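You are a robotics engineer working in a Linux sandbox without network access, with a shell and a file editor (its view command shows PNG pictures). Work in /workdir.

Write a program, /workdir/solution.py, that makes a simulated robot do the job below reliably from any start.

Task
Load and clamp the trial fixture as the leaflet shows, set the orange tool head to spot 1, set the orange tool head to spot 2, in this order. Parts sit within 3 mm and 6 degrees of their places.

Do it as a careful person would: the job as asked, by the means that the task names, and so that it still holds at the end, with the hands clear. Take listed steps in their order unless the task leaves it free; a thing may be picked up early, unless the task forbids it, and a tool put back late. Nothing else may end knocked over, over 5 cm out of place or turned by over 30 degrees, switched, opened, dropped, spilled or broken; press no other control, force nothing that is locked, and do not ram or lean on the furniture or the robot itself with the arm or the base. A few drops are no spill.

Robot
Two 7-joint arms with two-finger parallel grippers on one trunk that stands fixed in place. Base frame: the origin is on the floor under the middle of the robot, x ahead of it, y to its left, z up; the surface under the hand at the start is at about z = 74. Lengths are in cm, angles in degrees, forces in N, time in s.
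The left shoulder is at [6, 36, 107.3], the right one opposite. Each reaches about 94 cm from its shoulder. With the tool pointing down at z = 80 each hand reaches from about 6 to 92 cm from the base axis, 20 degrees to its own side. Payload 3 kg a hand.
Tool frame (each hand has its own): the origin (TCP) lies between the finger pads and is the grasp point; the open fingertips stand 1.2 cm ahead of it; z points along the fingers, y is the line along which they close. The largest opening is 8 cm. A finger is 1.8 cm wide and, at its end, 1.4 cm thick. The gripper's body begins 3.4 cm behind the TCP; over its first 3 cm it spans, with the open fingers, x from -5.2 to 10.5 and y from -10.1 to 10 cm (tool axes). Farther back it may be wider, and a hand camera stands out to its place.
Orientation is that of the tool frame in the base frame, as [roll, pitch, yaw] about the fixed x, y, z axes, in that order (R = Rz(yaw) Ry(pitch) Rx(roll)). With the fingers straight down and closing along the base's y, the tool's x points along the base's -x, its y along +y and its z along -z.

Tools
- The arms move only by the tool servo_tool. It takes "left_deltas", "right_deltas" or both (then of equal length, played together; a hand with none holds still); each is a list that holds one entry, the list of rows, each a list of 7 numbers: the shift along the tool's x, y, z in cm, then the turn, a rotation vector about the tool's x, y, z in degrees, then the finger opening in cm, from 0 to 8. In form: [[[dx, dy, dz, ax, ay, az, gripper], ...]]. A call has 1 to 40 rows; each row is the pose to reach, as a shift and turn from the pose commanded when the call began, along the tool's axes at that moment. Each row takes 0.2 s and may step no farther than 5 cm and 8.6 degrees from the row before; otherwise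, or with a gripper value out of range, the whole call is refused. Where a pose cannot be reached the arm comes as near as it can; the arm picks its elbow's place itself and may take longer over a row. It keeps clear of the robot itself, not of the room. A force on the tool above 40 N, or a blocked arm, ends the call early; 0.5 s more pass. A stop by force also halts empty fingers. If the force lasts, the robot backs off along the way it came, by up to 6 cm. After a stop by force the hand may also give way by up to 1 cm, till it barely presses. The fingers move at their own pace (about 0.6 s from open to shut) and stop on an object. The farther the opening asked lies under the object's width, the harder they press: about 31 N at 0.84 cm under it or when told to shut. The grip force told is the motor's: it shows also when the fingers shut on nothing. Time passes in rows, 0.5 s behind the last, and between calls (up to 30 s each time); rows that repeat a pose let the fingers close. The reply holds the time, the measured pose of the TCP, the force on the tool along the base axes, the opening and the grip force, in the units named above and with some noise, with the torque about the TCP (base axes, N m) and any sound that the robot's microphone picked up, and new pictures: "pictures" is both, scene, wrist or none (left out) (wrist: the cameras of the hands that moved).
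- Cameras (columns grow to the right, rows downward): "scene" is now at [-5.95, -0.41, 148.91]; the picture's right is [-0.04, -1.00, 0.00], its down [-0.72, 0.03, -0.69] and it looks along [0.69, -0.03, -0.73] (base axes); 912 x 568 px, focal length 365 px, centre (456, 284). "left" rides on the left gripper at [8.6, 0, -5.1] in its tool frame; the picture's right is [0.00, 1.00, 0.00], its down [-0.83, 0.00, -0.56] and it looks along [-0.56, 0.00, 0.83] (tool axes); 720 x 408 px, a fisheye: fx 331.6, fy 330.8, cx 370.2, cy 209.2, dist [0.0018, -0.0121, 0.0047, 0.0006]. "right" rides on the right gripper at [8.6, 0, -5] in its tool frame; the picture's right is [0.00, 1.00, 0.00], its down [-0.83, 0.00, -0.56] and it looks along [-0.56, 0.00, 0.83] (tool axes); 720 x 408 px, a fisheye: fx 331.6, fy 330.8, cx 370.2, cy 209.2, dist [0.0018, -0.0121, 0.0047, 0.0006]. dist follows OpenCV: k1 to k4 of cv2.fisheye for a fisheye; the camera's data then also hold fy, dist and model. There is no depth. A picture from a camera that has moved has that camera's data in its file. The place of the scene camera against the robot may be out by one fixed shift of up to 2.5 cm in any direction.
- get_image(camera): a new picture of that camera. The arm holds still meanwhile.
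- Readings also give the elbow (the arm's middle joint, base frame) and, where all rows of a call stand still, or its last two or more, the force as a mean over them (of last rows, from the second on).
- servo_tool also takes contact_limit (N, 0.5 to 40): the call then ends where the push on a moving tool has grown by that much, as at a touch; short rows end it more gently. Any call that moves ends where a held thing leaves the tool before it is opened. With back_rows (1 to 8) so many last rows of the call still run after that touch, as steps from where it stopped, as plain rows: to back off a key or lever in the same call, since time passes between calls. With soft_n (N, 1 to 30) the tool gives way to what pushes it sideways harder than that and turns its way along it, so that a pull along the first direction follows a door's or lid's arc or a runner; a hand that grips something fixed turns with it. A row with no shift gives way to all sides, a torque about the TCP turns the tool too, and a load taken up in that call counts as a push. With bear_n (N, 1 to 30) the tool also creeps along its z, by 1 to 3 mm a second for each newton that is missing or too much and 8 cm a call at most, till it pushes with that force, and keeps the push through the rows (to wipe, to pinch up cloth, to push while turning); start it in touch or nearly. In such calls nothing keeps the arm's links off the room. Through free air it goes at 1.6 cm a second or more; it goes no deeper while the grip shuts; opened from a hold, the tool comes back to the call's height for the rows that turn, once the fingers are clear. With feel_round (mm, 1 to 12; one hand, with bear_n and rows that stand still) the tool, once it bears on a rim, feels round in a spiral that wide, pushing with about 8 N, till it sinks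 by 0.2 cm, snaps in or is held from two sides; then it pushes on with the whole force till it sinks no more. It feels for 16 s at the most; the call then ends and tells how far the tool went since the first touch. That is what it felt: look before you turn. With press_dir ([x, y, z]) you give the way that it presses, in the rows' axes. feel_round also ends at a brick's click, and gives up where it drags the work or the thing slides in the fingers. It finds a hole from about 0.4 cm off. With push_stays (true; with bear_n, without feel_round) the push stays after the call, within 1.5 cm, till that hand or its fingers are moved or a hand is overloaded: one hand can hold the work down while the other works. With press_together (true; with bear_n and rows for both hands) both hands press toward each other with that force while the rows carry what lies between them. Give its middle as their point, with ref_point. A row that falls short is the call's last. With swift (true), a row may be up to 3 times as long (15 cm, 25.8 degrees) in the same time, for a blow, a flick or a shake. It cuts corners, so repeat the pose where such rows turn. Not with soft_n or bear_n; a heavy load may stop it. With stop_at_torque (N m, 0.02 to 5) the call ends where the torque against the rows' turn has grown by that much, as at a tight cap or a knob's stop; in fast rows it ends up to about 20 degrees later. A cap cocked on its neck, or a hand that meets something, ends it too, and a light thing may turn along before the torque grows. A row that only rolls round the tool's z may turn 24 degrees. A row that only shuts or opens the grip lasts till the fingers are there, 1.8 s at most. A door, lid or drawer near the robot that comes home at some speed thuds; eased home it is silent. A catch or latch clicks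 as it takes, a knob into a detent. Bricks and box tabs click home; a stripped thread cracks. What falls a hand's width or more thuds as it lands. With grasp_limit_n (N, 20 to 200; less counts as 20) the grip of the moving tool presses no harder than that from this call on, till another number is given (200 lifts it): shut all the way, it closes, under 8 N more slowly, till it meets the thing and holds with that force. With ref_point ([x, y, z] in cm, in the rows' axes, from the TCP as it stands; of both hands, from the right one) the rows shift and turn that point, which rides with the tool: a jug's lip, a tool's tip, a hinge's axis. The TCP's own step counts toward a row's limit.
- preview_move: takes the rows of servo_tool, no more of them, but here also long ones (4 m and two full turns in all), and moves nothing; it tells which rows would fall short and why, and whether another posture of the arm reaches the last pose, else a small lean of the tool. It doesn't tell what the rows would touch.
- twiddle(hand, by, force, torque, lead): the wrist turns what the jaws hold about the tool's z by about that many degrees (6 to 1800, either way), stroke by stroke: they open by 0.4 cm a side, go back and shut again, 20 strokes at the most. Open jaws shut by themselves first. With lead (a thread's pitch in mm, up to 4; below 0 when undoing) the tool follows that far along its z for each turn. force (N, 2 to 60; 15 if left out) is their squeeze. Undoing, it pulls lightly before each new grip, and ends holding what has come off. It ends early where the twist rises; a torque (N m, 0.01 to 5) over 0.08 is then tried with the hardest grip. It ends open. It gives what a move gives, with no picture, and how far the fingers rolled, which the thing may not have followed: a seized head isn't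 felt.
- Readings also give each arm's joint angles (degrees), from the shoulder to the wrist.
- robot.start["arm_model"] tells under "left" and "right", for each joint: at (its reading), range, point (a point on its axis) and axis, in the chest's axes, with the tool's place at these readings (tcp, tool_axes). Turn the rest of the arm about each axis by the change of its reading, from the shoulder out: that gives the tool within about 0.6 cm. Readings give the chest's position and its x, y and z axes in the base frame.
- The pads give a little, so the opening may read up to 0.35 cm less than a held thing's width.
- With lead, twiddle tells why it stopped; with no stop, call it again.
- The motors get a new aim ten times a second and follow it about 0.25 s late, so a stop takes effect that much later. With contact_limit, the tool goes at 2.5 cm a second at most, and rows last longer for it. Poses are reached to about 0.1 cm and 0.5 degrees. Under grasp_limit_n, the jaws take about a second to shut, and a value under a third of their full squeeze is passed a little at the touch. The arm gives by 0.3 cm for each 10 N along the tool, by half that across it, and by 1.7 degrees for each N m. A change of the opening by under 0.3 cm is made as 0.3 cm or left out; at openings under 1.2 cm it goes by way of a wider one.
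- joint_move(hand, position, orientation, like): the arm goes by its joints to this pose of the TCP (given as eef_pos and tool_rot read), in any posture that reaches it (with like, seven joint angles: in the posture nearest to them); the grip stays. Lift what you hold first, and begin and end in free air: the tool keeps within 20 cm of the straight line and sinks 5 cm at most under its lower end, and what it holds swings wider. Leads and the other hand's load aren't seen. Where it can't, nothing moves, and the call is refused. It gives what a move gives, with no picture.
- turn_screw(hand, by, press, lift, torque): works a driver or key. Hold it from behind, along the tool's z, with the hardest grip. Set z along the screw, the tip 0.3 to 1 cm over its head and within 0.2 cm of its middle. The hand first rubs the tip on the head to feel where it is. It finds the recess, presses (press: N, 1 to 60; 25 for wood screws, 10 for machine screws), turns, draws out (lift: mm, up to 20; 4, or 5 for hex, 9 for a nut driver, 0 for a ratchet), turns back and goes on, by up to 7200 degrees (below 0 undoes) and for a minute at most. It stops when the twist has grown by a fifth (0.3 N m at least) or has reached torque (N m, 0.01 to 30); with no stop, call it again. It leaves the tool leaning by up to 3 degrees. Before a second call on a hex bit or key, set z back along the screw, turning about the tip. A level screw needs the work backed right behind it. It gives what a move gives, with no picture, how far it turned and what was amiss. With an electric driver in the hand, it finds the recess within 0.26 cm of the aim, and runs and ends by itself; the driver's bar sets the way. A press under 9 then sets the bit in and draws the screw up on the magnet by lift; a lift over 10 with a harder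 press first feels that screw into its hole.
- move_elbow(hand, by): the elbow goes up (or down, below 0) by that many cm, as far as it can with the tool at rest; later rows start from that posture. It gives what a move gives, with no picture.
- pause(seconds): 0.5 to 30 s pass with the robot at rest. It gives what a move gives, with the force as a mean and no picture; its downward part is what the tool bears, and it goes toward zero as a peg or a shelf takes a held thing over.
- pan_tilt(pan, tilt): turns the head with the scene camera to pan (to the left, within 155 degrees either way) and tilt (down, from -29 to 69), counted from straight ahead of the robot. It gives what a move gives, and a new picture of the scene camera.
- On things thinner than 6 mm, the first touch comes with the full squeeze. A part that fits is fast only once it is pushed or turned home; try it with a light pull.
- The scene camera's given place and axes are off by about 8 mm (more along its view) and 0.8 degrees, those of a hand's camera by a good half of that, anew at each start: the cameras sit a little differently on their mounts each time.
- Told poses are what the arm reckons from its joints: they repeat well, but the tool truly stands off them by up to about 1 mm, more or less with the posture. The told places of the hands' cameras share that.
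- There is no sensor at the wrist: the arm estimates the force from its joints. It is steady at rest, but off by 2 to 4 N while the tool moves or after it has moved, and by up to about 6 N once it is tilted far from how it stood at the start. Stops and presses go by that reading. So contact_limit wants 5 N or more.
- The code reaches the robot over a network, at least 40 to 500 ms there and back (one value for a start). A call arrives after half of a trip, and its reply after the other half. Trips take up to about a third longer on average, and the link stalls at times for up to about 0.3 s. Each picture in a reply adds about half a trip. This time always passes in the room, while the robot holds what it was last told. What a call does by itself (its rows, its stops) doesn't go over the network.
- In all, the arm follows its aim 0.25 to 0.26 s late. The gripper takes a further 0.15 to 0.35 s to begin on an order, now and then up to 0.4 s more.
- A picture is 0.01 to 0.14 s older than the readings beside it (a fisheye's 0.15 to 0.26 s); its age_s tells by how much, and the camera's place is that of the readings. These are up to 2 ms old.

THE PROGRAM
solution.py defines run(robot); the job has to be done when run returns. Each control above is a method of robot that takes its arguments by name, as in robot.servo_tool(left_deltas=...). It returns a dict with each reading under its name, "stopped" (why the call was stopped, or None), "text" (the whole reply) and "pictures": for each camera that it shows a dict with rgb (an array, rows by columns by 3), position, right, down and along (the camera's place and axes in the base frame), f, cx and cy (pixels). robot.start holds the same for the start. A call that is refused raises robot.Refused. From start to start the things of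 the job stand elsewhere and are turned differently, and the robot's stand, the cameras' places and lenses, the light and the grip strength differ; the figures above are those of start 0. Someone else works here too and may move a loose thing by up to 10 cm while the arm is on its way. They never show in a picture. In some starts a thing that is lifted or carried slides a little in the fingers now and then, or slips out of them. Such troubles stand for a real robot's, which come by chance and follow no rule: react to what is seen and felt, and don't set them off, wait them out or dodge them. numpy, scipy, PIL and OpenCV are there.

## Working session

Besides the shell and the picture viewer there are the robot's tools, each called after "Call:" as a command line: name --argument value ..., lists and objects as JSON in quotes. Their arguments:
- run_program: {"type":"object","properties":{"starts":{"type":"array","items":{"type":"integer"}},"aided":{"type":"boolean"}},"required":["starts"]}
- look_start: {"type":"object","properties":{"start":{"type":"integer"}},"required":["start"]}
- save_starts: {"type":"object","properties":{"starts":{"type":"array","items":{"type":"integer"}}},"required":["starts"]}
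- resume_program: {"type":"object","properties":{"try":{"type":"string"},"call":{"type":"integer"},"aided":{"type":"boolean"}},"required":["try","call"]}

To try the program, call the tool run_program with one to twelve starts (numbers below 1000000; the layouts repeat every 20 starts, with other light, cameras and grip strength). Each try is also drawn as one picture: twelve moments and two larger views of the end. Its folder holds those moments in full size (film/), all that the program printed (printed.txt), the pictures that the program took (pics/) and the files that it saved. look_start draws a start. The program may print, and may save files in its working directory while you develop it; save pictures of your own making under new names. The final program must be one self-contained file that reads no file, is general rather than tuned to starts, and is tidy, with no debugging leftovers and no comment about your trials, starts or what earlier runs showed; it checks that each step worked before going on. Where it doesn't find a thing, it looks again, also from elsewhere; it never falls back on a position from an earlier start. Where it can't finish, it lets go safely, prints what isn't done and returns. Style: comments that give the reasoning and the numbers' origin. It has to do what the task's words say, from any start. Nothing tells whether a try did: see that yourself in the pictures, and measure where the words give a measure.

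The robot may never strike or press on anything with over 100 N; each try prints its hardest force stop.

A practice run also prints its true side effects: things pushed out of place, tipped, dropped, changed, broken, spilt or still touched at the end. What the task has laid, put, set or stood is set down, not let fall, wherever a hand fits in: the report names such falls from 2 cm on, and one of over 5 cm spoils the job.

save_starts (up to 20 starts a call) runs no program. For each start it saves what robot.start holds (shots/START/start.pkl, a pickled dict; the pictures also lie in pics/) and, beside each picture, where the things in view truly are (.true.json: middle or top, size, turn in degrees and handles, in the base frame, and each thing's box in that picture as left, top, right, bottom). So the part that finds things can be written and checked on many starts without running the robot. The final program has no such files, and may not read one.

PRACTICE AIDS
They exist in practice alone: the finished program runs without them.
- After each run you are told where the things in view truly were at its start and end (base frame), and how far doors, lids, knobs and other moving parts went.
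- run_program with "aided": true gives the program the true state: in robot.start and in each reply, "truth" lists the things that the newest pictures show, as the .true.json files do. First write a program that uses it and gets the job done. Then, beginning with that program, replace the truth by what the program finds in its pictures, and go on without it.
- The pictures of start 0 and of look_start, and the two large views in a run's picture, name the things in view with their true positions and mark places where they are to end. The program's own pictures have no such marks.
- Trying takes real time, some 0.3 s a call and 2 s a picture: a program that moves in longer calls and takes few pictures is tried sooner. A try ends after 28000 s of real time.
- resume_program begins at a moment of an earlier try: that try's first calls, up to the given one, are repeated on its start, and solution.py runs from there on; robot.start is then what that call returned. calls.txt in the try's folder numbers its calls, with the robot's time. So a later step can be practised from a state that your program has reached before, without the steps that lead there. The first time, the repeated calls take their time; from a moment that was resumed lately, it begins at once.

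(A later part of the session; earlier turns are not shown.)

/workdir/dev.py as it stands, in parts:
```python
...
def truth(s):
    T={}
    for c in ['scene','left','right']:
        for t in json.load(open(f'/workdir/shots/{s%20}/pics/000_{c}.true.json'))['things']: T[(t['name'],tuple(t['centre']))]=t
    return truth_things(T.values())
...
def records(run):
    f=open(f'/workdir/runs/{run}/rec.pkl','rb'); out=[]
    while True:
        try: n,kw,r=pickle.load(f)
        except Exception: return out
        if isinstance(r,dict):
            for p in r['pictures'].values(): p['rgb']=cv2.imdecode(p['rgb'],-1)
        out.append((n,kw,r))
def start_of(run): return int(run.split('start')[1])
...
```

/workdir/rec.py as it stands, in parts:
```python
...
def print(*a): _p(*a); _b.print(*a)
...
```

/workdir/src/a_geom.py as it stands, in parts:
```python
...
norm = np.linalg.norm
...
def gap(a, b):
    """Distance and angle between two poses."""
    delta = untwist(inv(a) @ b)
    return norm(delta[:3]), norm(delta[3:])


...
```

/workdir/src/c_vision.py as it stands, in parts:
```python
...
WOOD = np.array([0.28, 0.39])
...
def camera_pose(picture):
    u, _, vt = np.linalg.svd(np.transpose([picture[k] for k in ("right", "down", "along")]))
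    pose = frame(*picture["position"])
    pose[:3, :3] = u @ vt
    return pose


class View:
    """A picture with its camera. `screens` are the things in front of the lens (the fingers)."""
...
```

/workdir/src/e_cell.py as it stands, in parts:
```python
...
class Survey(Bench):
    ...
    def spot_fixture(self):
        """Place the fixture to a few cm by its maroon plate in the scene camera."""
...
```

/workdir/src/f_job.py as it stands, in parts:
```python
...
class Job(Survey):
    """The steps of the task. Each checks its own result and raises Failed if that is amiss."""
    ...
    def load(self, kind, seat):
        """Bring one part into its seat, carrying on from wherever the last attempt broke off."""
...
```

```bash
cd /workdir && cat > t46.py <<'E'
from dev import *
rows=[]
def stats(n,S,ran):
    for cam,p in S['pictures'].items():
        v=View(p,camera_pose(p)); logs=np.log(cv2.GaussianBlur(v.image,(0,0),0.8)+4); cast=(logs[...,:2]-logs[...,1:]-v.chroma)[0,0]
        w=(norm(v.chroma-WOOD,axis=2)<.1)&(v.valid>0); g=np.asarray(p['rgb'],np.float32).mean(2)
        def sl(s): b=cv2.GaussianBlur(g,(0,0),s); return np.percentile(np.hypot(cv2.Sobel(b,-1,1,0),cv2.Sobel(b,-1,0,1))[v.valid>0],99.7)
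        rows.append((n,cam,ran,*cast,np.median(g[w]),v.grain,sl(.7)/sl(2.5),v.grain/np.median(g[w])*100))
for d in sorted(map(int,os.listdir('shots'))):
    S=pickle.load(open(f'shots/{d}/start.pkl','rb')); stats(d,S,0)
    class Rb: start=S
    job=Job(Rb)
    try: job.spot_fixture(); e=gap(job.origin,truth(d)['F']); assert e[0]<5.5 and e[1]<3.5,e
    except Exception as ex: print('spot',d,repr(ex))
for run in sorted(glob.glob('runs/0*/rec.pkl')):
    if run<'runs/008': continue
    S=pickle.load(open(run,'rb'))[2]
    for p in S['pictures'].values(): p['rgb']=cv2.imdecode(p['rgb'],-1)
    if not any(r[0]==start_of(run[:-8]) and r[2] for r in rows): stats(start_of(run[:-8]),S,1)
pickle.dump(rows,open('camstats.pkl','wb'))
for scene in (0,1):
  R=[r for r in rows if (r[1]=='scene')==scene]
  for k,name in enumerate(('castx','casty','bright','grain','sharp','nsr'),3):
    R.sort(key=lambda r:r[k]); f=lambda r:f"{r[0]}{r[1][0]}{'*'*r[2]}:{r[k]:.2f}"
    print(name,*map(f,R[:4]),'|',f'{R[len(R)//2][k]:.2f}','|',*map(f,R[-4:]))
E
OMP_NUM_THREADS=2 timeout 570 python t46.py
```

```text
spot 246 AssertionError((np.float64(5.530024971682812), np.float64(1.7150265614535194)))
castx 179r*:-0.28 1006l:-0.14 215r:-0.12 221r:-0.12 | -0.02 | 254r:0.06 87l*:0.06 263r:0.12 238r:0.12
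casty 179r*:-0.14 215r:-0.10 221r:-0.10 98l*:-0.10 | 0.02 | 209r:0.08 263r:0.10 245l:0.12 59r*:0.14
bright 253l:91.00 15r:93.33 273l:93.33 245r:93.67 | 126.00 | 2l:182.00 10l:186.33 233l:186.33 207r:187.33
grain 245r:0.86 15r:0.87 85r*:0.90 22r*:0.94 | 1.46 | 113l*:1.99 200l:2.02 59l*:2.10 242l:2.15
sharp 102l*:1.62 53r*:1.63 19l:1.63 17r:1.66 | 2.10 | 254r:2.65 1014l:2.65 234l:2.70 46l*:2.73
nsr 254l:0.74 61r*:0.81 254r:0.81 207r:0.82 | 1.14 | 7l:1.76 253l:1.80 204l:1.81 168l*:1.85
castx 46s*:-0.16 215s:-0.10 254s:-0.10 271s:-0.10 | -0.02 | 233s:0.04 1003s:0.04 211s:0.06 258s:0.08
casty 46s*:-0.12 65s*:-0.08 271s:-0.06 212s:-0.06 | 0.02 | 173s*:0.06 4s:0.06 160s*:0.08 211s:0.10
bright 70s*:85.33 245s:92.67 223s:93.00 128s*:95.00 | 118.00 | 226s:154.33 6s:154.67 271s:156.33 164s*:191.67
grain 22s*:0.83 63s*:0.85 255s:0.85 223s:0.86 | 1.14 | 1018s:1.56 1001s:1.56 49s*:1.57 254s:1.66
sharp 5s:2.22 204s:2.27 266s:2.33 51s*:2.33 | 2.64 | 1002s:2.93 6s:2.94 277s:3.00 175s*:3.03
nsr 175s*:0.59 164s*:0.69 6s:0.72 46s*:0.73 | 0.93 | 18s:1.40 220s:1.42 230s:1.47 15s:1.51
```

```bash
cd /workdir && cp -r src src_023 && ./mk.sh && wc -l solution.py && ls && cat mk.sh
```

```text
1813 solution.py
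1813 solution.py
ba.py
cam.py
camstats.pkl
cases10.pkl
dev.py
drop.py
drop2.py
ed.py
ev.sh
exp1.py
exp2.py
exp3.py
exp4.py
fake.old
fake.out
fake.py
fk.sh
found7.pkl
lay.py
lg.sh
lib0.py
m1.py
m2.py
m6left.npy
m6right.npy
mk.sh
mont.py
o1
o2
o3
p1.pkl
p2.pkl
par13.pkl
pics
poses13.pkl
poses7.pkl
rec.py
rp.py
runs
shots
show.py
solution.py
src
src_009
src_010
src_016
src_023
start0
t1.py
t10.py
t11.py
t12.py
t13.py
t14.py
t15.py
t16.py
t17.py
t18.py
t19.py
t2.py
t20.py
t21.py
t22.py
t23.py
t24.py
t25.py
t26.py
t27.py
t28.py
t29.py
t3.py
t30.py
t31.py
t32.py
t33.py
t34.py
t35.py
t36.py
t37.py
t38.py
t39.py
t4.py
t40.py
t41.py
t42.py
t43.py
t44.py
t45.py
t46.py
t5.py
t6.py
t7.py
t8.py
t9.py
ta.py
tab.py
tab2.py
te.py
#!/bin/sh
# mk.sh [final]
cd /workdir
if [ "$1" = final ]; then cat src/[a-y]_*.py | grep -v '^ *dbg(' > solution.py; else cat src/[a-y]_*.py rec.py > solution.py; fi
python -c "import solution" && wc -l solution.py
```

Call:
run_program --starts '[179,253,233,207,245,246,204,263]'

```text
start 179: the program ran to its end; ended at 579 s after 219 calls; force stops 0; side effects: none; picture: runs/029_start179/film.png
truly, at the start (base frame, cm): locating pin middle [51.9, -3.1, 76.1], turned -93.0 degrees; seat bracket middle [56.6, 53.2, 76.0], turned 161.0 degrees; locating pin middle [38.0, -7.9, 76.1], turned -121.0 degrees; seat bracket middle [37.3, 14.5, 76.0], turned -127.0 degrees; short cross member middle [51.7, -32.8, 74.8], turned 11.0 degrees; black weld nut middle [52.3, -7.2, 77.1], turned -108.0 degrees; black weld nut middle [50.4, -12.9, 77.1], turned -91.0 degrees; black weld nut middle [58.0, -9.1, 77.1], turned -74.0 degrees; black weld nut middle [56.1, -14.8, 77.1], turned -57.0 degrees; orange tool head middle [59.5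, 42.5, 84.5], slid to 0.0 (shut 0.0, open 34.5); left toggle clamp middle [43.5, 23.5, 81.8], turned to 85.0 degrees (shut 0.0, open 85.0); right toggle clamp middle [43.5, 10.5, 81.8], turned to 85.0 degrees (shut 0.0, open 85.0); grey parts board middle [57.1, -12.0, 75.3], turned -108.0 degrees
truly, at the end (base frame, cm): locating pin middle [52.0, 4.2, 77.9], turned -63.0 degrees; seat bracket middle [52.1, 23.5, 80.2], turned -90.0 degrees; locating pin middle [52.0, 29.8, 77.9], turned -167.0 degrees; seat bracket middle [52.1, 10.5, 80.2], turned -90.0 degrees; short cross member middle [51.9, 17.0, 78.8], turned 90.0 degrees; black weld nut middle [52.0, 25.9, 79.0], turned -91.0 degrees; black weld nut middle [52.0, 21.1, 79.0], turned -30.0 degrees; black weld nut middle [52.0, 8.1, 79.0], turned -150.0 degrees; black weld nut middle [52.0, 12.8, 79.0], turned -30.0 degrees; orange tool head middle [59.5, 10.4, 84.5], slid to 32.04 (shut 0.0, open 34.5); left toggle clamp middle [47.1, 23.5, 83.3], turned to -0.0 degrees (shut 0.0, open 85.0)
truly, parts that move: orange tool head slides from 0 (shut) to 345 (open) mm: 0 at the start, 0 to 320.5 on the way, 320.4 at the end; left toggle clamp turns from 0 (shut) to 85 (open) degrees: 85 at the start, -0 to 85 on the way, -0 at the end; right toggle clamp turns from 0 (shut) to 85 (open) degrees: 85 at the start, -0 to 85 on the way, 0 at the end
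The job is done.

start 253: the program ran to its end; ended at 553 s after 213 calls; force stops 0; side effects: none; picture: runs/029_start253/film.png
truly, at the start (base frame, cm): locating pin middle [75.6, -16.2, 76.1], turned -58.0 degrees; seat bracket middle [60.1, 58.3, 76.0], turned 46.0 degrees; locating pin middle [45.4, -6.7, 76.1], turned -160.0 degrees; seat bracket middle [41.8, 23.0, 76.0], turned -129.0 degrees; short cross member middle [64.2, -4.4, 74.8], turned -168.0 degrees; black weld nut middle [50.2, -17.3, 77.1], turned -85.0 degrees; black weld nut middle [50.8, -23.3, 77.1], turned -68.0 degrees; black weld nut middle [56.2, -16.8, 77.1], turned -51.0 degrees; black weld nut middle [56.7, -22.7, 77.1], turned -34.0 degrees; orange tool head middle [64.5, 42.5, 84.5], slid to 0.0 (shut 0.0, open 34.5); left toggle clamp middle [48.5, 23.5, 81.8], turned to 85.0 degrees (shut 0.0, open 85.0); right toggle clamp middle [48.5, 10.5, 81.8], turned to 85.0 degrees (shut 0.0, open 85.0); grey parts board middle [56.5, -19.8, 75.3], turned -85.0 degrees; leaflet middle [90.9, 5.2, 87.3], turned -89.0 degrees
truly, at the end (base frame, cm): locating pin middle [57.0, 4.2, 77.9], turned -12.0 degrees; seat bracket middle [57.1, 23.6, 80.2], turned -89.0 degrees; locating pin middle [57.0, 29.8, 77.9], turned 6.0 degrees; seat bracket middle [57.1, 10.5, 80.2], turned -90.0 degrees; short cross member middle [57.1, 16.9, 78.8], turned -90.0 degrees; black weld nut middle [57.1, 25.9, 79.0], turned -30.0 degrees; black weld nut middle [57.0, 8.1, 79.0], turned -91.0 degrees; black weld nut middle [57.1, 21.1, 79.0], turned 30.0 degrees; black weld nut middle [57.0, 12.9, 79.0], turned -30.0 degrees; orange tool head middle [64.5, 10.5,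 84.5], slid to 32.02 (shut 0.0, open 34.5); left toggle clamp middle [52.1, 23.5, 83.3], turned to 0.2 degrees (shut 0.0, open 85.0)
truly, parts that move: orange tool head slides from 0 (shut) to 345 (open) mm: 0 at the start, 0 to 320.2 on the way, 320.2 at the end; left toggle clamp turns from 0 (shut) to 85 (open) degrees: 85 at the start, 0.2 to 85 on the way, 0.2 at the end; right toggle clamp turns from 0 (shut) to 85 (open) degrees: 85 at the start, 0.2 to 85 on the way, 0.2 at the end
The job is done.

start 233: the program ran to its end; ended at 654 s after 221 calls; force stops 0; side effects: none; picture: runs/029_start233/film.png
truly, at the start (base frame, cm): locating pin middle [75.6, -16.2, 76.1], turned -58.0 degrees; seat bracket middle [60.1, 58.3, 76.0], turned 46.0 degrees; locating pin middle [45.4, -6.7, 76.1], turned -160.0 degrees; seat bracket middle [41.8, 23.0, 76.0], turned -129.0 degrees; short cross member middle [64.2, -4.4, 74.8], turned -168.0 degrees; black weld nut middle [50.2, -17.3, 77.1], turned -85.0 degrees; black weld nut middle [50.8, -23.3, 77.1], turned -68.0 degrees; black weld nut middle [56.2, -16.8, 77.1], turned -51.0 degrees; black weld nut middle [56.7, -22.7, 77.1], turned -34.0 degrees; orange tool head middle [64.5, 42.5, 84.5], slid to 0.0 (shut 0.0, open 34.5); left toggle clamp middle [48.5, 23.5, 81.8], turned to 85.0 degrees (shut 0.0, open 85.0); grey parts board middle [56.5, -19.8, 75.3], turned -85.0 degrees; right toggle clamp middle [48.5, 10.5, 81.8], turned to 85.0 degrees (shut 0.0, open 85.0)
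truly, at the end (base frame, cm): locating pin middle [57.0, 4.2, 77.9], turned -13.0 degrees; seat bracket middle [57.1, 23.4, 80.2], turned -90.0 degrees; locating pin middle [57.0, 29.8, 77.9], turned 157.0 degrees; seat bracket middle [57.1, 10.5, 80.2], turned -90.0 degrees; short cross member middle [57.0, 16.9, 78.8], turned -90.0 degrees; black weld nut middle [57.0, 25.9, 79.0], turned -90.0 degrees; black weld nut middle [57.0, 8.1, 79.0], turned -90.0 degrees; black weld nut middle [57.0, 21.0, 79.0], turned 30.0 degrees; black weld nut middle [57.0, 12.9, 79.0], turned -30.0 degrees; orange tool head middle [64.5, 10.5, 84.5], slid to 32.01 (shut 0.0, open 34.5); left toggle clamp middle [52.1, 23.5, 83.3], turned to -0.0 degrees (shut 0.0, open 85.0)
truly, parts that move: orange tool head slides from 0 (shut) to 345 (open) mm: 0 at the start, 0 to 320.1 on the way, 320.1 at the end; left toggle clamp turns from 0 (shut) to 85 (open) degrees: 85 at the start, -0 to 85 on the way, -0 at the end; right toggle clamp turns from 0 (shut) to 85 (open) degrees: 85 at the start, -0 to 85 on the way, -0 at the end
The job is done.

start 207: the program ran to its end; ended at 556 s after 217 calls; force stops 0; side effects: none; picture: runs/029_start207/film.png
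truly, at the start (base frame, cm): locating pin middle [51.1, -11.9, 76.1], turned 51.0 degrees; seat bracket middle [44.5, 48.9, 76.0], turned -167.0 degrees; locating pin middle [43.6, -14.1, 76.1], turned -74.0 degrees; seat bracket middle [41.9, 26.5, 76.0], turned -73.0 degrees; short cross member middle [55.6, -5.4, 74.8], turned 2.0 degrees; black weld nut middle [61.7, -18.3, 77.1], turned -92.0 degrees; black weld nut middle [61.5, -24.3, 77.1], turned -75.0 degrees; black weld nut middle [67.7, -18.5, 77.1], turned -58.0 degrees; black weld nut middle [67.5, -24.5, 77.1], turned -41.0 degrees; orange tool head middle [64.5, 42.5, 84.5], slid to 0.0 (shut 0.0, open 34.5); left toggle clamp middle [48.5, 23.5, 81.8], turned to 85.0 degrees (shut 0.0, open 85.0); right toggle clamp middle [48.5, 10.5, 81.8], turned to 85.0 degrees (shut 0.0, open 85.0); grey parts board middle [67.6, -21.5, 75.3], turned -92.0 degrees
truly, at the end (base frame, cm): locating pin middle [57.0, 4.2, 77.9], turned 80.0 degrees; seat bracket middle [57.1, 10.4, 80.2], turned -90.0 degrees; locating pin middle [57.0, 29.8, 77.9], turned 91.0 degrees; seat bracket middle [57.1, 23.5, 80.2], turned -90.0 degrees; short cross member middle [57.1, 16.9, 78.8], turned -90.0 degrees; black weld nut middle [57.0, 25.9, 79.0], turned -89.0 degrees; black weld nut middle [57.0, 8.0, 79.0], turned -91.0 degrees; black weld nut middle [57.0, 12.9, 79.0], turned -90.0 degrees; black weld nut middle [57.1, 21.1, 79.0], turned -30.0 degrees; orange tool head middle [64.5, 10.5, 84.5], slid to 32.04 (shut 0.0, open 34.5); left toggle clamp middle [52.1, 23.5, 83.3], turned to 0.0 degrees (shut 0.0, open 85.0)
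truly, parts that move: orange tool head slides from 0 (shut) to 345 (open) mm: 0 at the start, 0 to 320.8 on the way, 320.4 at the end; left toggle clamp turns from 0 (shut) to 85 (open) degrees: 85 at the start, -0 to 85 on the way, 0 at the end; right toggle clamp turns from 0 (shut) to 85 (open) degrees: 85 at the start, 0.2 to 85 on the way, 0.2 at the end
The job is done.

start 245: the program ran to its end; ended at 558 s after 211 calls; force stops 0; side effects: none; picture: runs/029_start245/film.png
truly, at the start (base frame, cm): locating pin middle [37.9, -10.1, 76.1], turned -28.0 degrees; seat bracket middle [36.7, 44.3, 76.0], turned 33.0 degrees; locating pin middle [53.1, -29.5, 76.1], turned -155.0 degrees; seat bracket middle [38.7, 57.3, 76.0], turned -131.0 degrees; short cross member middle [48.3, 0.3, 74.8], turned -10.0 degrees; black weld nut middle [46.6, -10.9, 77.1], turned -92.0 degrees; black weld nut middle [46.4, -16.9, 77.1], turned -75.0 degrees; black weld nut middle [52.5, -11.1, 77.1], turned -58.0 degrees; black weld nut middle [52.4, -17.1, 77.1], turned -41.0 degrees; orange tool head middle [59.5, 47.5, 84.5], slid to 0.0 (shut 0.0, open 34.5); left toggle clamp middle [43.5, 28.5, 81.8], turned to 85.0 degrees (shut 0.0, open 85.0); right toggle clamp middle [43.5, 15.5, 81.8], turned to 85.0 degrees (shut 0.0, open 85.0); grey parts board middle [52.5, -14.1, 75.3], turned -92.0 degrees
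truly, at the end (base frame, cm): locating pin middle [52.0, 34.8, 77.9], turned 145.0 degrees; seat bracket middle [52.0, 28.5, 80.2], turned -90.0 degrees; locating pin middle [52.0, 9.2, 77.9], turned -100.0 degrees; seat bracket middle [52.0, 15.4, 80.2], turned -90.0 degrees; short cross member middle [52.0, 22.1, 78.8], turned 90.0 degrees; black weld nut middle [52.1, 30.9, 79.0], turned -90.0 degrees; black weld nut middle [52.1, 17.9, 79.0], turned 31.0 degrees; black weld nut middle [52.0, 26.2, 79.0], turned 30.0 degrees; black weld nut middle [52.1, 13.1, 79.0], turned -90.0 degrees; orange tool head middle [59.5, 15.5, 84.5], slid to 31.98 (shut 0.0, open 34.5); left toggle clamp middle [47.1, 28.5, 83.3], turned to 0.0 degrees (shut 0.0, open 85.0)
truly, parts that move: orange tool head slides from 0 (shut) to 345 (open) mm: 0 at the start, 0 to 319.8 on the way, 319.8 at the end; left toggle clamp turns from 0 (shut) to 85 (open) degrees: 85 at the start, -0 to 85 on the way, 0 at the end; right toggle clamp turns from 0 (shut) to 85 (open) degrees: 85 at the start, 0 to 85 on the way, -0 at the end
The job is done.

start 246: the program ran to its end; ended at 634 s after 234 calls; force stops 0; side effects: none; picture: runs/029_start246/film.png
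truly, at the start (base frame, cm): locating pin middle [58.2, 5.2, 76.1], turned 151.0 degrees; seat bracket middle [52.7, 46.6, 76.0], turned -11.0 degrees; locating pin middle [51.1, 0.1, 76.1], turned 179.0 degrees; seat bracket middle [53.3, 26.8, 76.0], turned 14.0 degrees; short cross member middle [68.0, -5.7, 74.8], turned 0.0 degrees; black weld nut middle [71.5, -21.7, 77.1], turned -78.0 degrees; black weld nut middle [72.7, -27.6, 77.1], turned -61.0 degrees; black weld nut middle [77.4, -20.5, 77.1], turned -44.0 degrees; black weld nut middle [78.6, -26.4, 77.1], turned -27.0 degrees; orange tool head middle [74.5, 42.5, 84.5], slid to 0.0 (shut 0.0, open 34.5); left toggle clamp middle [58.5, 23.5, 81.8], turned to 85.0 degrees (shut 0.0, open 85.0); right toggle clamp middle [58.5, 10.5, 81.8], turned to 85.0 degrees (shut 0.0, open 85.0); grey parts board middle [78.0, -23.4, 75.3], turned -78.0 degrees
truly, at the end (base frame, cm): locating pin middle [67.0, 4.2, 77.9], turned 151.0 degrees; seat bracket middle [67.1, 23.5, 80.2], turned -90.0 degrees; locating pin middle [67.0, 29.8, 77.9], turned -32.0 degrees; seat bracket middle [67.1, 10.6, 80.2], turned -90.0 degrees; short cross member middle [66.9, 17.0, 78.8], turned 90.0 degrees; black weld nut middle [67.1, 25.9, 79.0], turned 30.0 degrees; black weld nut middle [67.0, 21.1, 79.0], turned -30.0 degrees; black weld nut middle [67.0, 8.1, 79.0], turned -90.0 degrees; black weld nut middle [67.0, 12.9, 79.0], turned -30.0 degrees; orange tool head middle [74.5, 10.5, 84.5], slid to 32.02 (shut 0.0, open 34.5)
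truly, parts that move: orange tool head slides from 0 (shut) to 345 (open) mm: 0 at the start, 0 to 320.8 on the way, 320.2 at the end; left toggle clamp turns from 0 (shut) to 85 (open) degrees: 85 at the start, -0 to 85 on the way, 0 at the end; right toggle clamp turns from 0 (shut) to 85 (open) degrees: 85 at the start, 0.1 to 85 on the way, 0.1 at the end
The job is done.

start 204: the program ran to its end; ended at 717 s after 270 calls; force stops 0; side effects: none; picture: runs/029_start204/film.png
truly, at the start (base frame, cm): locating pin middle [45.6, 7.8, 76.1], turned -134.0 degrees; seat bracket middle [47.0, 36.5, 76.0], turned -102.0 degrees; locating pin middle [55.8, -34.9, 76.1], turned 174.0 degrees; seat bracket middle [47.6, 22.3, 76.0], turned -104.0 degrees; short cross member middle [57.2, -12.1, 74.8], turned -173.0 degrees; black weld nut middle [56.8, -25.1, 77.1], turned -103.0 degrees; black weld nut middle [55.4, -30.9, 77.1], turned -86.0 degrees; black weld nut middle [62.6, -26.4, 77.1], turned -69.0 degrees; black weld nut middle [61.3, -32.3, 77.1], turned -52.0 degrees; orange tool head middle [69.5, 37.5, 84.5], slid to 0.0 (shut 0.0, open 34.5); left toggle clamp middle [53.5, 18.5, 81.8], turned to 85.0 degrees (shut 0.0, open 85.0); right toggle clamp middle [53.5, 5.5, 81.8], turned to 85.0 degrees (shut 0.0, open 85.0); grey parts board middle [61.9, -29.4, 75.3], turned -103.0 degrees
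truly, at the end (base frame, cm): locating pin middle [62.0, 24.8, 77.9], turned 105.0 degrees; seat bracket middle [62.1, 18.5, 80.2], turned -90.0 degrees; locating pin middle [62.0, -0.8, 77.9], turned -155.0 degrees; seat bracket middle [62.1, 5.6, 80.2], turned -90.0 degrees; short cross member middle [62.0, 11.9, 78.8], turned -90.0 degrees; black weld nut middle [62.1, 20.9, 79.0], turned -30.0 degrees; black weld nut middle [62.0, 3.1, 79.0], turned -90.0 degrees; black weld nut middle [62.0, 7.9, 79.0], turned -90.0 degrees; black weld nut middle [62.0, 16.1, 79.0], turned -30.0 degrees; orange tool head middle [69.5, 5.5, 84.5], slid to 32.02 (shut 0.0, open 34.5)
truly, parts that move: orange tool head slides from 0 (shut) to 345 (open) mm: 0 at the start, 0 to 320.2 on the way, 320.2 at the end; left toggle clamp turns from 0 (shut) to 85 (open) degrees: 85 at the start, -0 to 85 on the way, -0 at the end; right toggle clamp turns from 0 (shut) to 85 (open) degrees: 85 at the start, 0.2 to 85 on the way, 0.2 at the end
The job is done.

start 263: the program ran to its end; ended at 604 s after 228 calls; force stops 0; side effects: none; picture: runs/029_start263/film.png
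truly, at the start (base frame, cm): locating pin middle [74.2, -16.6, 76.1], turned 144.0 degrees; seat bracket middle [58.4, 52.2, 76.0], turned -112.0 degrees; locating pin middle [48.2, -30.3, 76.1], turned -99.0 degrees; seat bracket middle [46.7, 7.5, 76.0], turned -173.0 degrees; short cross member middle [60.0, -22.2, 74.8], turned 0.0 degrees; black weld nut middle [55.4, -36.8, 77.1], turned -87.0 degrees; black weld nut middle [55.8, -42.8, 77.1], turned -70.0 degrees; black weld nut middle [61.4, -36.5, 77.1], turned -53.0 degrees; black weld nut middle [61.8, -42.5, 77.1], turned -36.0 degrees; orange tool head middle [69.5, 27.5, 84.5], slid to 0.0 (shut 0.0, open 34.5); left toggle clamp middle [53.5, 8.5, 81.8], turned to 85.0 degrees (shut 0.0, open 85.0); right toggle clamp middle [53.5, -4.5, 81.8], turned to 85.0 degrees (shut 0.0, open 85.0); grey parts board middle [61.6, -39.5, 75.3], turned -87.0 degrees
truly, at the end (base frame, cm): locating pin middle [62.0, -10.8, 77.9], turned -155.0 degrees; seat bracket middle [62.1, 8.5, 80.2], turned -90.0 degrees; locating pin middle [62.0, 14.8, 77.9], turned -36.0 degrees; seat bracket middle [62.1, -4.6, 80.2], turned -90.0 degrees; short cross member middle [62.1, 2.1, 78.8], turned 90.0 degrees; black weld nut middle [62.0, 10.9, 79.0], turned -90.0 degrees; black weld nut middle [62.0, -2.1, 79.0], turned -90.0 degrees; black weld nut middle [61.9, -6.9, 79.0], turned -91.0 degrees; black weld nut middle [62.1, 6.1, 79.0], turned -30.0 degrees; orange tool head middle [69.5, -4.5, 84.5], slid to 32.02 (shut 0.0, open 34.5); grey parts board middle [62.4, -39.4, 75.3], turned -66.0 degrees
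truly, parts that move: orange tool head slides from 0 (shut) to 345 (open) mm: 0 at the start, 0 to 320.2 on the way, 320.2 at the end; left toggle clamp turns from 0 (shut) to 85 (open) degrees: 85 at the start, -0 to 85 on the way, -0 at the end; right toggle clamp turns from 0 (shut) to 85 (open) degrees: 85 at the start, -0 to 85 on the way, -0 at the end
set the tool head to spot 1: the fingers missed the handle
The job is done.
```

```bash
cd /workdir && cat ev.sh && ls runs/029_start263 | head -20 && ./ev.sh 029_start263 0 400 2>&1 | cut -c1-170 | head -150
```

```text
#!/bin/sh
# ev.sh run from to : terse events
awk "/$2/{f=1} /$3/{if(f)exit} f" /workdir/runs/$1/log.txt | grep -v 'match\|pictures=\|\. aim\|found.* 0\.[12][0-9]*$' | awk '/^   #/{w=$0; sub(/.* w /,"",w); w+=0; if($0!~/stopped|thud|feel/ && !(w<lw-0.4 && $0!~/ w 0.0 / && z==substr($0,index($0,"["),5))){lw=w; z=substr($0,index($0,"["),5); next} lw=w} {print}' | sed 's/ j \[[^]]*\]//; s/, /,/g; s/  */ /g; s/contact_limit=6//; s/; the commanded pose is now the measured one//; s/the force on the tool changed by as much.*/TOUCH/; s/stopped in row/row/; s/ ([a-z]* hand)://; s/locating //; s/weld //; s/seat bracket/bracket/g; s/(the readings.*//; s/hold same \[[^]]*\]/hold/' | cut -c1-140
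calls.txt
film
film.png
log.txt
pics
printed.txt
rec.pkl
solution.py
 . calib left [62.01 2.02 73.99 -0. -0. -0.07] [ 7.89 -0.51 -3.97 -26.91 -26.64 86.65] [-0.02 -0.01 0.08] 0.66
 . calib right [61.98 2. 73.96 -0. -0. -0.03] [ 7.92 0.24 -4.46 -27.52 -26.72 87.35] [ 0.03 -0.02 0.01] 0.65
 . found leaflet [ 91.08 -14.04 87.17] 12.03 0.0 0.63
 . found parts board [ 61.6 -39.43 75.25] 3.34 0.0 0.52
 . found cross member [ 59.98 -22.19 74.77] 89.98 0.0 0.74
 . found bracket [46.72 7.47 76.02] -82.61 0.0 0.68
 . found bracket [58.4 52.22 76.01] -22.73 0.0 0.66
 . found nut [ 55.41 -36.81 76.97] 2.95 0.0 0.56
 . found nut [ 61.4 -36.47 76.97] 38.85 0.0 0.54
 . found nut [ 61.78 -42.46 76.97] 53.0 0.0 0.53
 . found nut [ 55.75 -42.81 76.97] 21.2 0.0 0.5
 . found pin [ 48.17 -30.35 76.13] -0.0 0.0 0.51
 . found pin [ 74.12 -16.55 76.1 ] -0.0 0.0 0.47
 . choose pin 1.04 right [0. 0. 3.6] [ 48.17 -30.35 77.58] yaw 30.0 tilt -0.0 2.55
 # 43 124.9 r [48.13,-30.35,77.59] [179.9,0.1,-150.0] w 1.1 f [-3.0,0.5,0.3] 
 . hold 0.55 slid [ 0.01 -0.01 0.02 0.2 -0.24 0. ] 0.56
 # 48 138.3 r [62.0,14.8,81.01] [179.9,0.0,-90.3] w 1.1 f [0.3,-1.0,-0.6]  row 7 TOUCH
 # 49 144.8 r [61.93,14.65,79.39] [-179.6,0.8,-89.8] w 1.1 f [-0.9,4.0,-0.6] bear_n=10 feel_round=3 row 3 it sank and bears again,or is held
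 . left 0.05 [-0.07 -0.14 0.05]
 . seat [-0.04 -0.04 -0.02 -0. 0.13 0. ] 0.56
 . choose pin 0.48 right [0. 0. 3.6] [ 74.12 -16.55 77.55] yaw 30.0 tilt -0.0 2.55
 # 58 162.4 r [74.14,-16.56,77.58] [-179.9,-0.5,-150.4] w 1.08 f [-1.3,0.3,2.1] 
 . hold 0.54 slid [-0.07 -0.01 0.05 0.19 0.02 0.01] 0.56
 . left 0.08 [ 0.01 0.04 -0.02]
 . seat [-0.03 -0.02 0. -0.02 0.11 0. ] 0.57
 . choose cross member 2.09 right [0. 0. 1.45] [ 59.98 -22.19 75.4 ] yaw -0.02 tilt 0.0 7.0
 # 72 191.3 r [60.01,-22.24,75.44] [-180.0,0.0,179.7] w 5.59 f [-1.5,0.4,4.6] 
 . hold 0.73 slid [-0.02 -0.01 -0.02 -0.04 -0. -0.25] 0.73
 . left 0.14 [ 0.04 -0. 0.04]
 . seat [ 0.07 0.14 -0.02 0.11 0.04 -0.02] 0.75
 . choose bracket 2.9 left [ 2.08 -2. 3.6 ] [59.5 49.6 77.6] yaw -112.73 tilt 35.0 1.63
 # 87 236.9 l [59.49,49.61,77.62] [-179.9,-35.0,67.3] w 0.23 f [2.9,0.2,0.8] 
 . hold 0.82 slid [ 0.02 -0.01 0.04 0.13 -0.19 0.03] 0.84
 . left 0.16 [ 0.02 -0.02 0.06]
 . seat [ 0.05 0.01 -0.05 -0.09 -0.17 -0.04] 0.78
 . choose bracket 4.41 right [ 2.08 -2. 3.6 ] [45. 5.19 77.6 ] yaw -172.61 tilt 35.0 1.63
 # 103 280.7 r [44.91,5.2,77.52] [-179.9,-35.2,7.4] w 0.23 f [0.0,0.0,3.8] 
 . hold 0.76 slid [-0.08 -0.01 0.11 0.01 -0.18 0.06] 0.77
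 . left 0.12 [ 0.04 -0. 0.02]
 . seat [ 0.04 -0.07 -0.06 -0.06 -0.06 -0.03] 0.74
 . choose nut 3.47 right [0. 0. 1.35] [ 55.41 -36.81 77.84] yaw 2.95 tilt 0.0 3.3
 # 118 317.4 r [55.44,-36.8,77.79] [179.9,-0.3,-176.6] w 1.84 f [-2.0,1.6,0.0] 
 . hold 0.43 slid [ 0.04 -0.01 -0.01 0.05 -0.23 -0.01] 0.43
 . left 0.13 [ 0. -0.03 0.03]
 . seat [-0.03 -0.05 -0.01 -0.02 -0.04 0.35] 0.36
 . seat [-0.02 -0.05 -0.04 -0. -0.05 0.6 ] 0.72
 . choose nut 2.1 right [0. 0. 1.35] [ 61.78 -42.46 77.85] yaw -7.0 tilt 0.0 3.3
 # 137 366.3 r [61.76,-42.42,77.81] [-180.0,-0.1,174.4] w 1.84 f [0.2,1.4,-0.5] 
 . hold 0.42 slid [ 0.01 -0. -0.02 0.01 -0.32 0.02] 0.42
 # 142 381.3 r [62.05,6.09,79.71] [-179.9,-0.3,179.9] w 1.84 f [-0.4,1.8,2.1]  row 12 TOUCH
 . left 0.15 [0.04 0.01 0.05]
 . seat [ 0.07 -0.03 -0. 0.05 -0.03 -0.25] 0.34
 . seat [ 0.07 0. -0.07 0.02 0.02 -0.68] 0.68
 . choose nut 1.98 right [0. 0. 1.35] [ 55.75 -42.81 77.84] yaw 21.2 tilt 0.0 3.3
 # 156 412.1 r [55.83,-42.77,77.82] [-179.7,-0.2,-159.5] w 1.84 f [-0.5,-0.6,1.4] 
 . hold 0.4 slid [ 0.02 -0. -0.01 -0. -0.86 0.01] 0.4
 . left 0.11 [ 0.03 -0. 0.01]
 . seat [ 0. 0.02 -0.02 0.01 -0.03 0.06] 0.37
 . seat [-0.02 0.04 -0.07 -0.01 -0.01 0.01] 0.63
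 . choose nut 3.26 right [0. 0. 1.35] [ 61.4 -36.47 77.84] yaw 38.85 tilt 0.0 3.3
 # 172 446.1 r [61.48,-36.42,77.77] [179.8,0.5,-142.1] w 1.84 f [-0.1,1.9,0.8] 
 . hold 0.32 slid [ 0.17 -0. -0.16 0.1 -0.53 0.01] 0.35
 # 177 459.8 r [62.1,-6.91,79.69] [179.7,0.3,-179.9] w 1.84 f [-0.7,0.7,1.0]  row 12 TOUCH
 . left 0.16 [0.04 0.04 0.06]
 . seat [-0.04 -0.01 -0.01 -0. -0.08 -0.11] 0.43
 . seat [-0.08 0.03 -0.04 -0.02 -0.03 -2.4 ] 0.66
 # 187 481.9 l [49.34,8.51,81.17] [-179.9,0.4,180.0] w 1.56 f [0.0,1.5,0.8] 
 . clamp 0 [0.54 0.41 0.23 0.14 0.06 0.03 0.03 0.04]
 # 197 512.7 r [49.37,-4.51,81.16] [179.9,0.6,-180.0] w 1.59 f [-1.4,1.0,-0.1] 
 . clamp 0 [0.52 0.39 0.2 0.09 0.05 0.05 0.07 0.06]
 # 206 540.3 l [62.33,27.59,93.36] [180.0,-0.1,-179.5] w 4.21 f [-0.7,0.8,0.4]  row 6 TOUCH
set the tool head to spot 1: the fingers missed the handle
 # 211 549.9 l [62.29,27.49,91.38] [180.0,0.0,179.9] w 2.19 f [0.3,0.3,2.0] 
 . head 6.48 6.44 0.38
 # 221 582.1 l [62.34,8.49,91.36] [179.9,-0.1,179.9] w 2.19 f [2.3,2.5,0.5] 
 . head -6.51 -6.45 0.36
The job is done.
```

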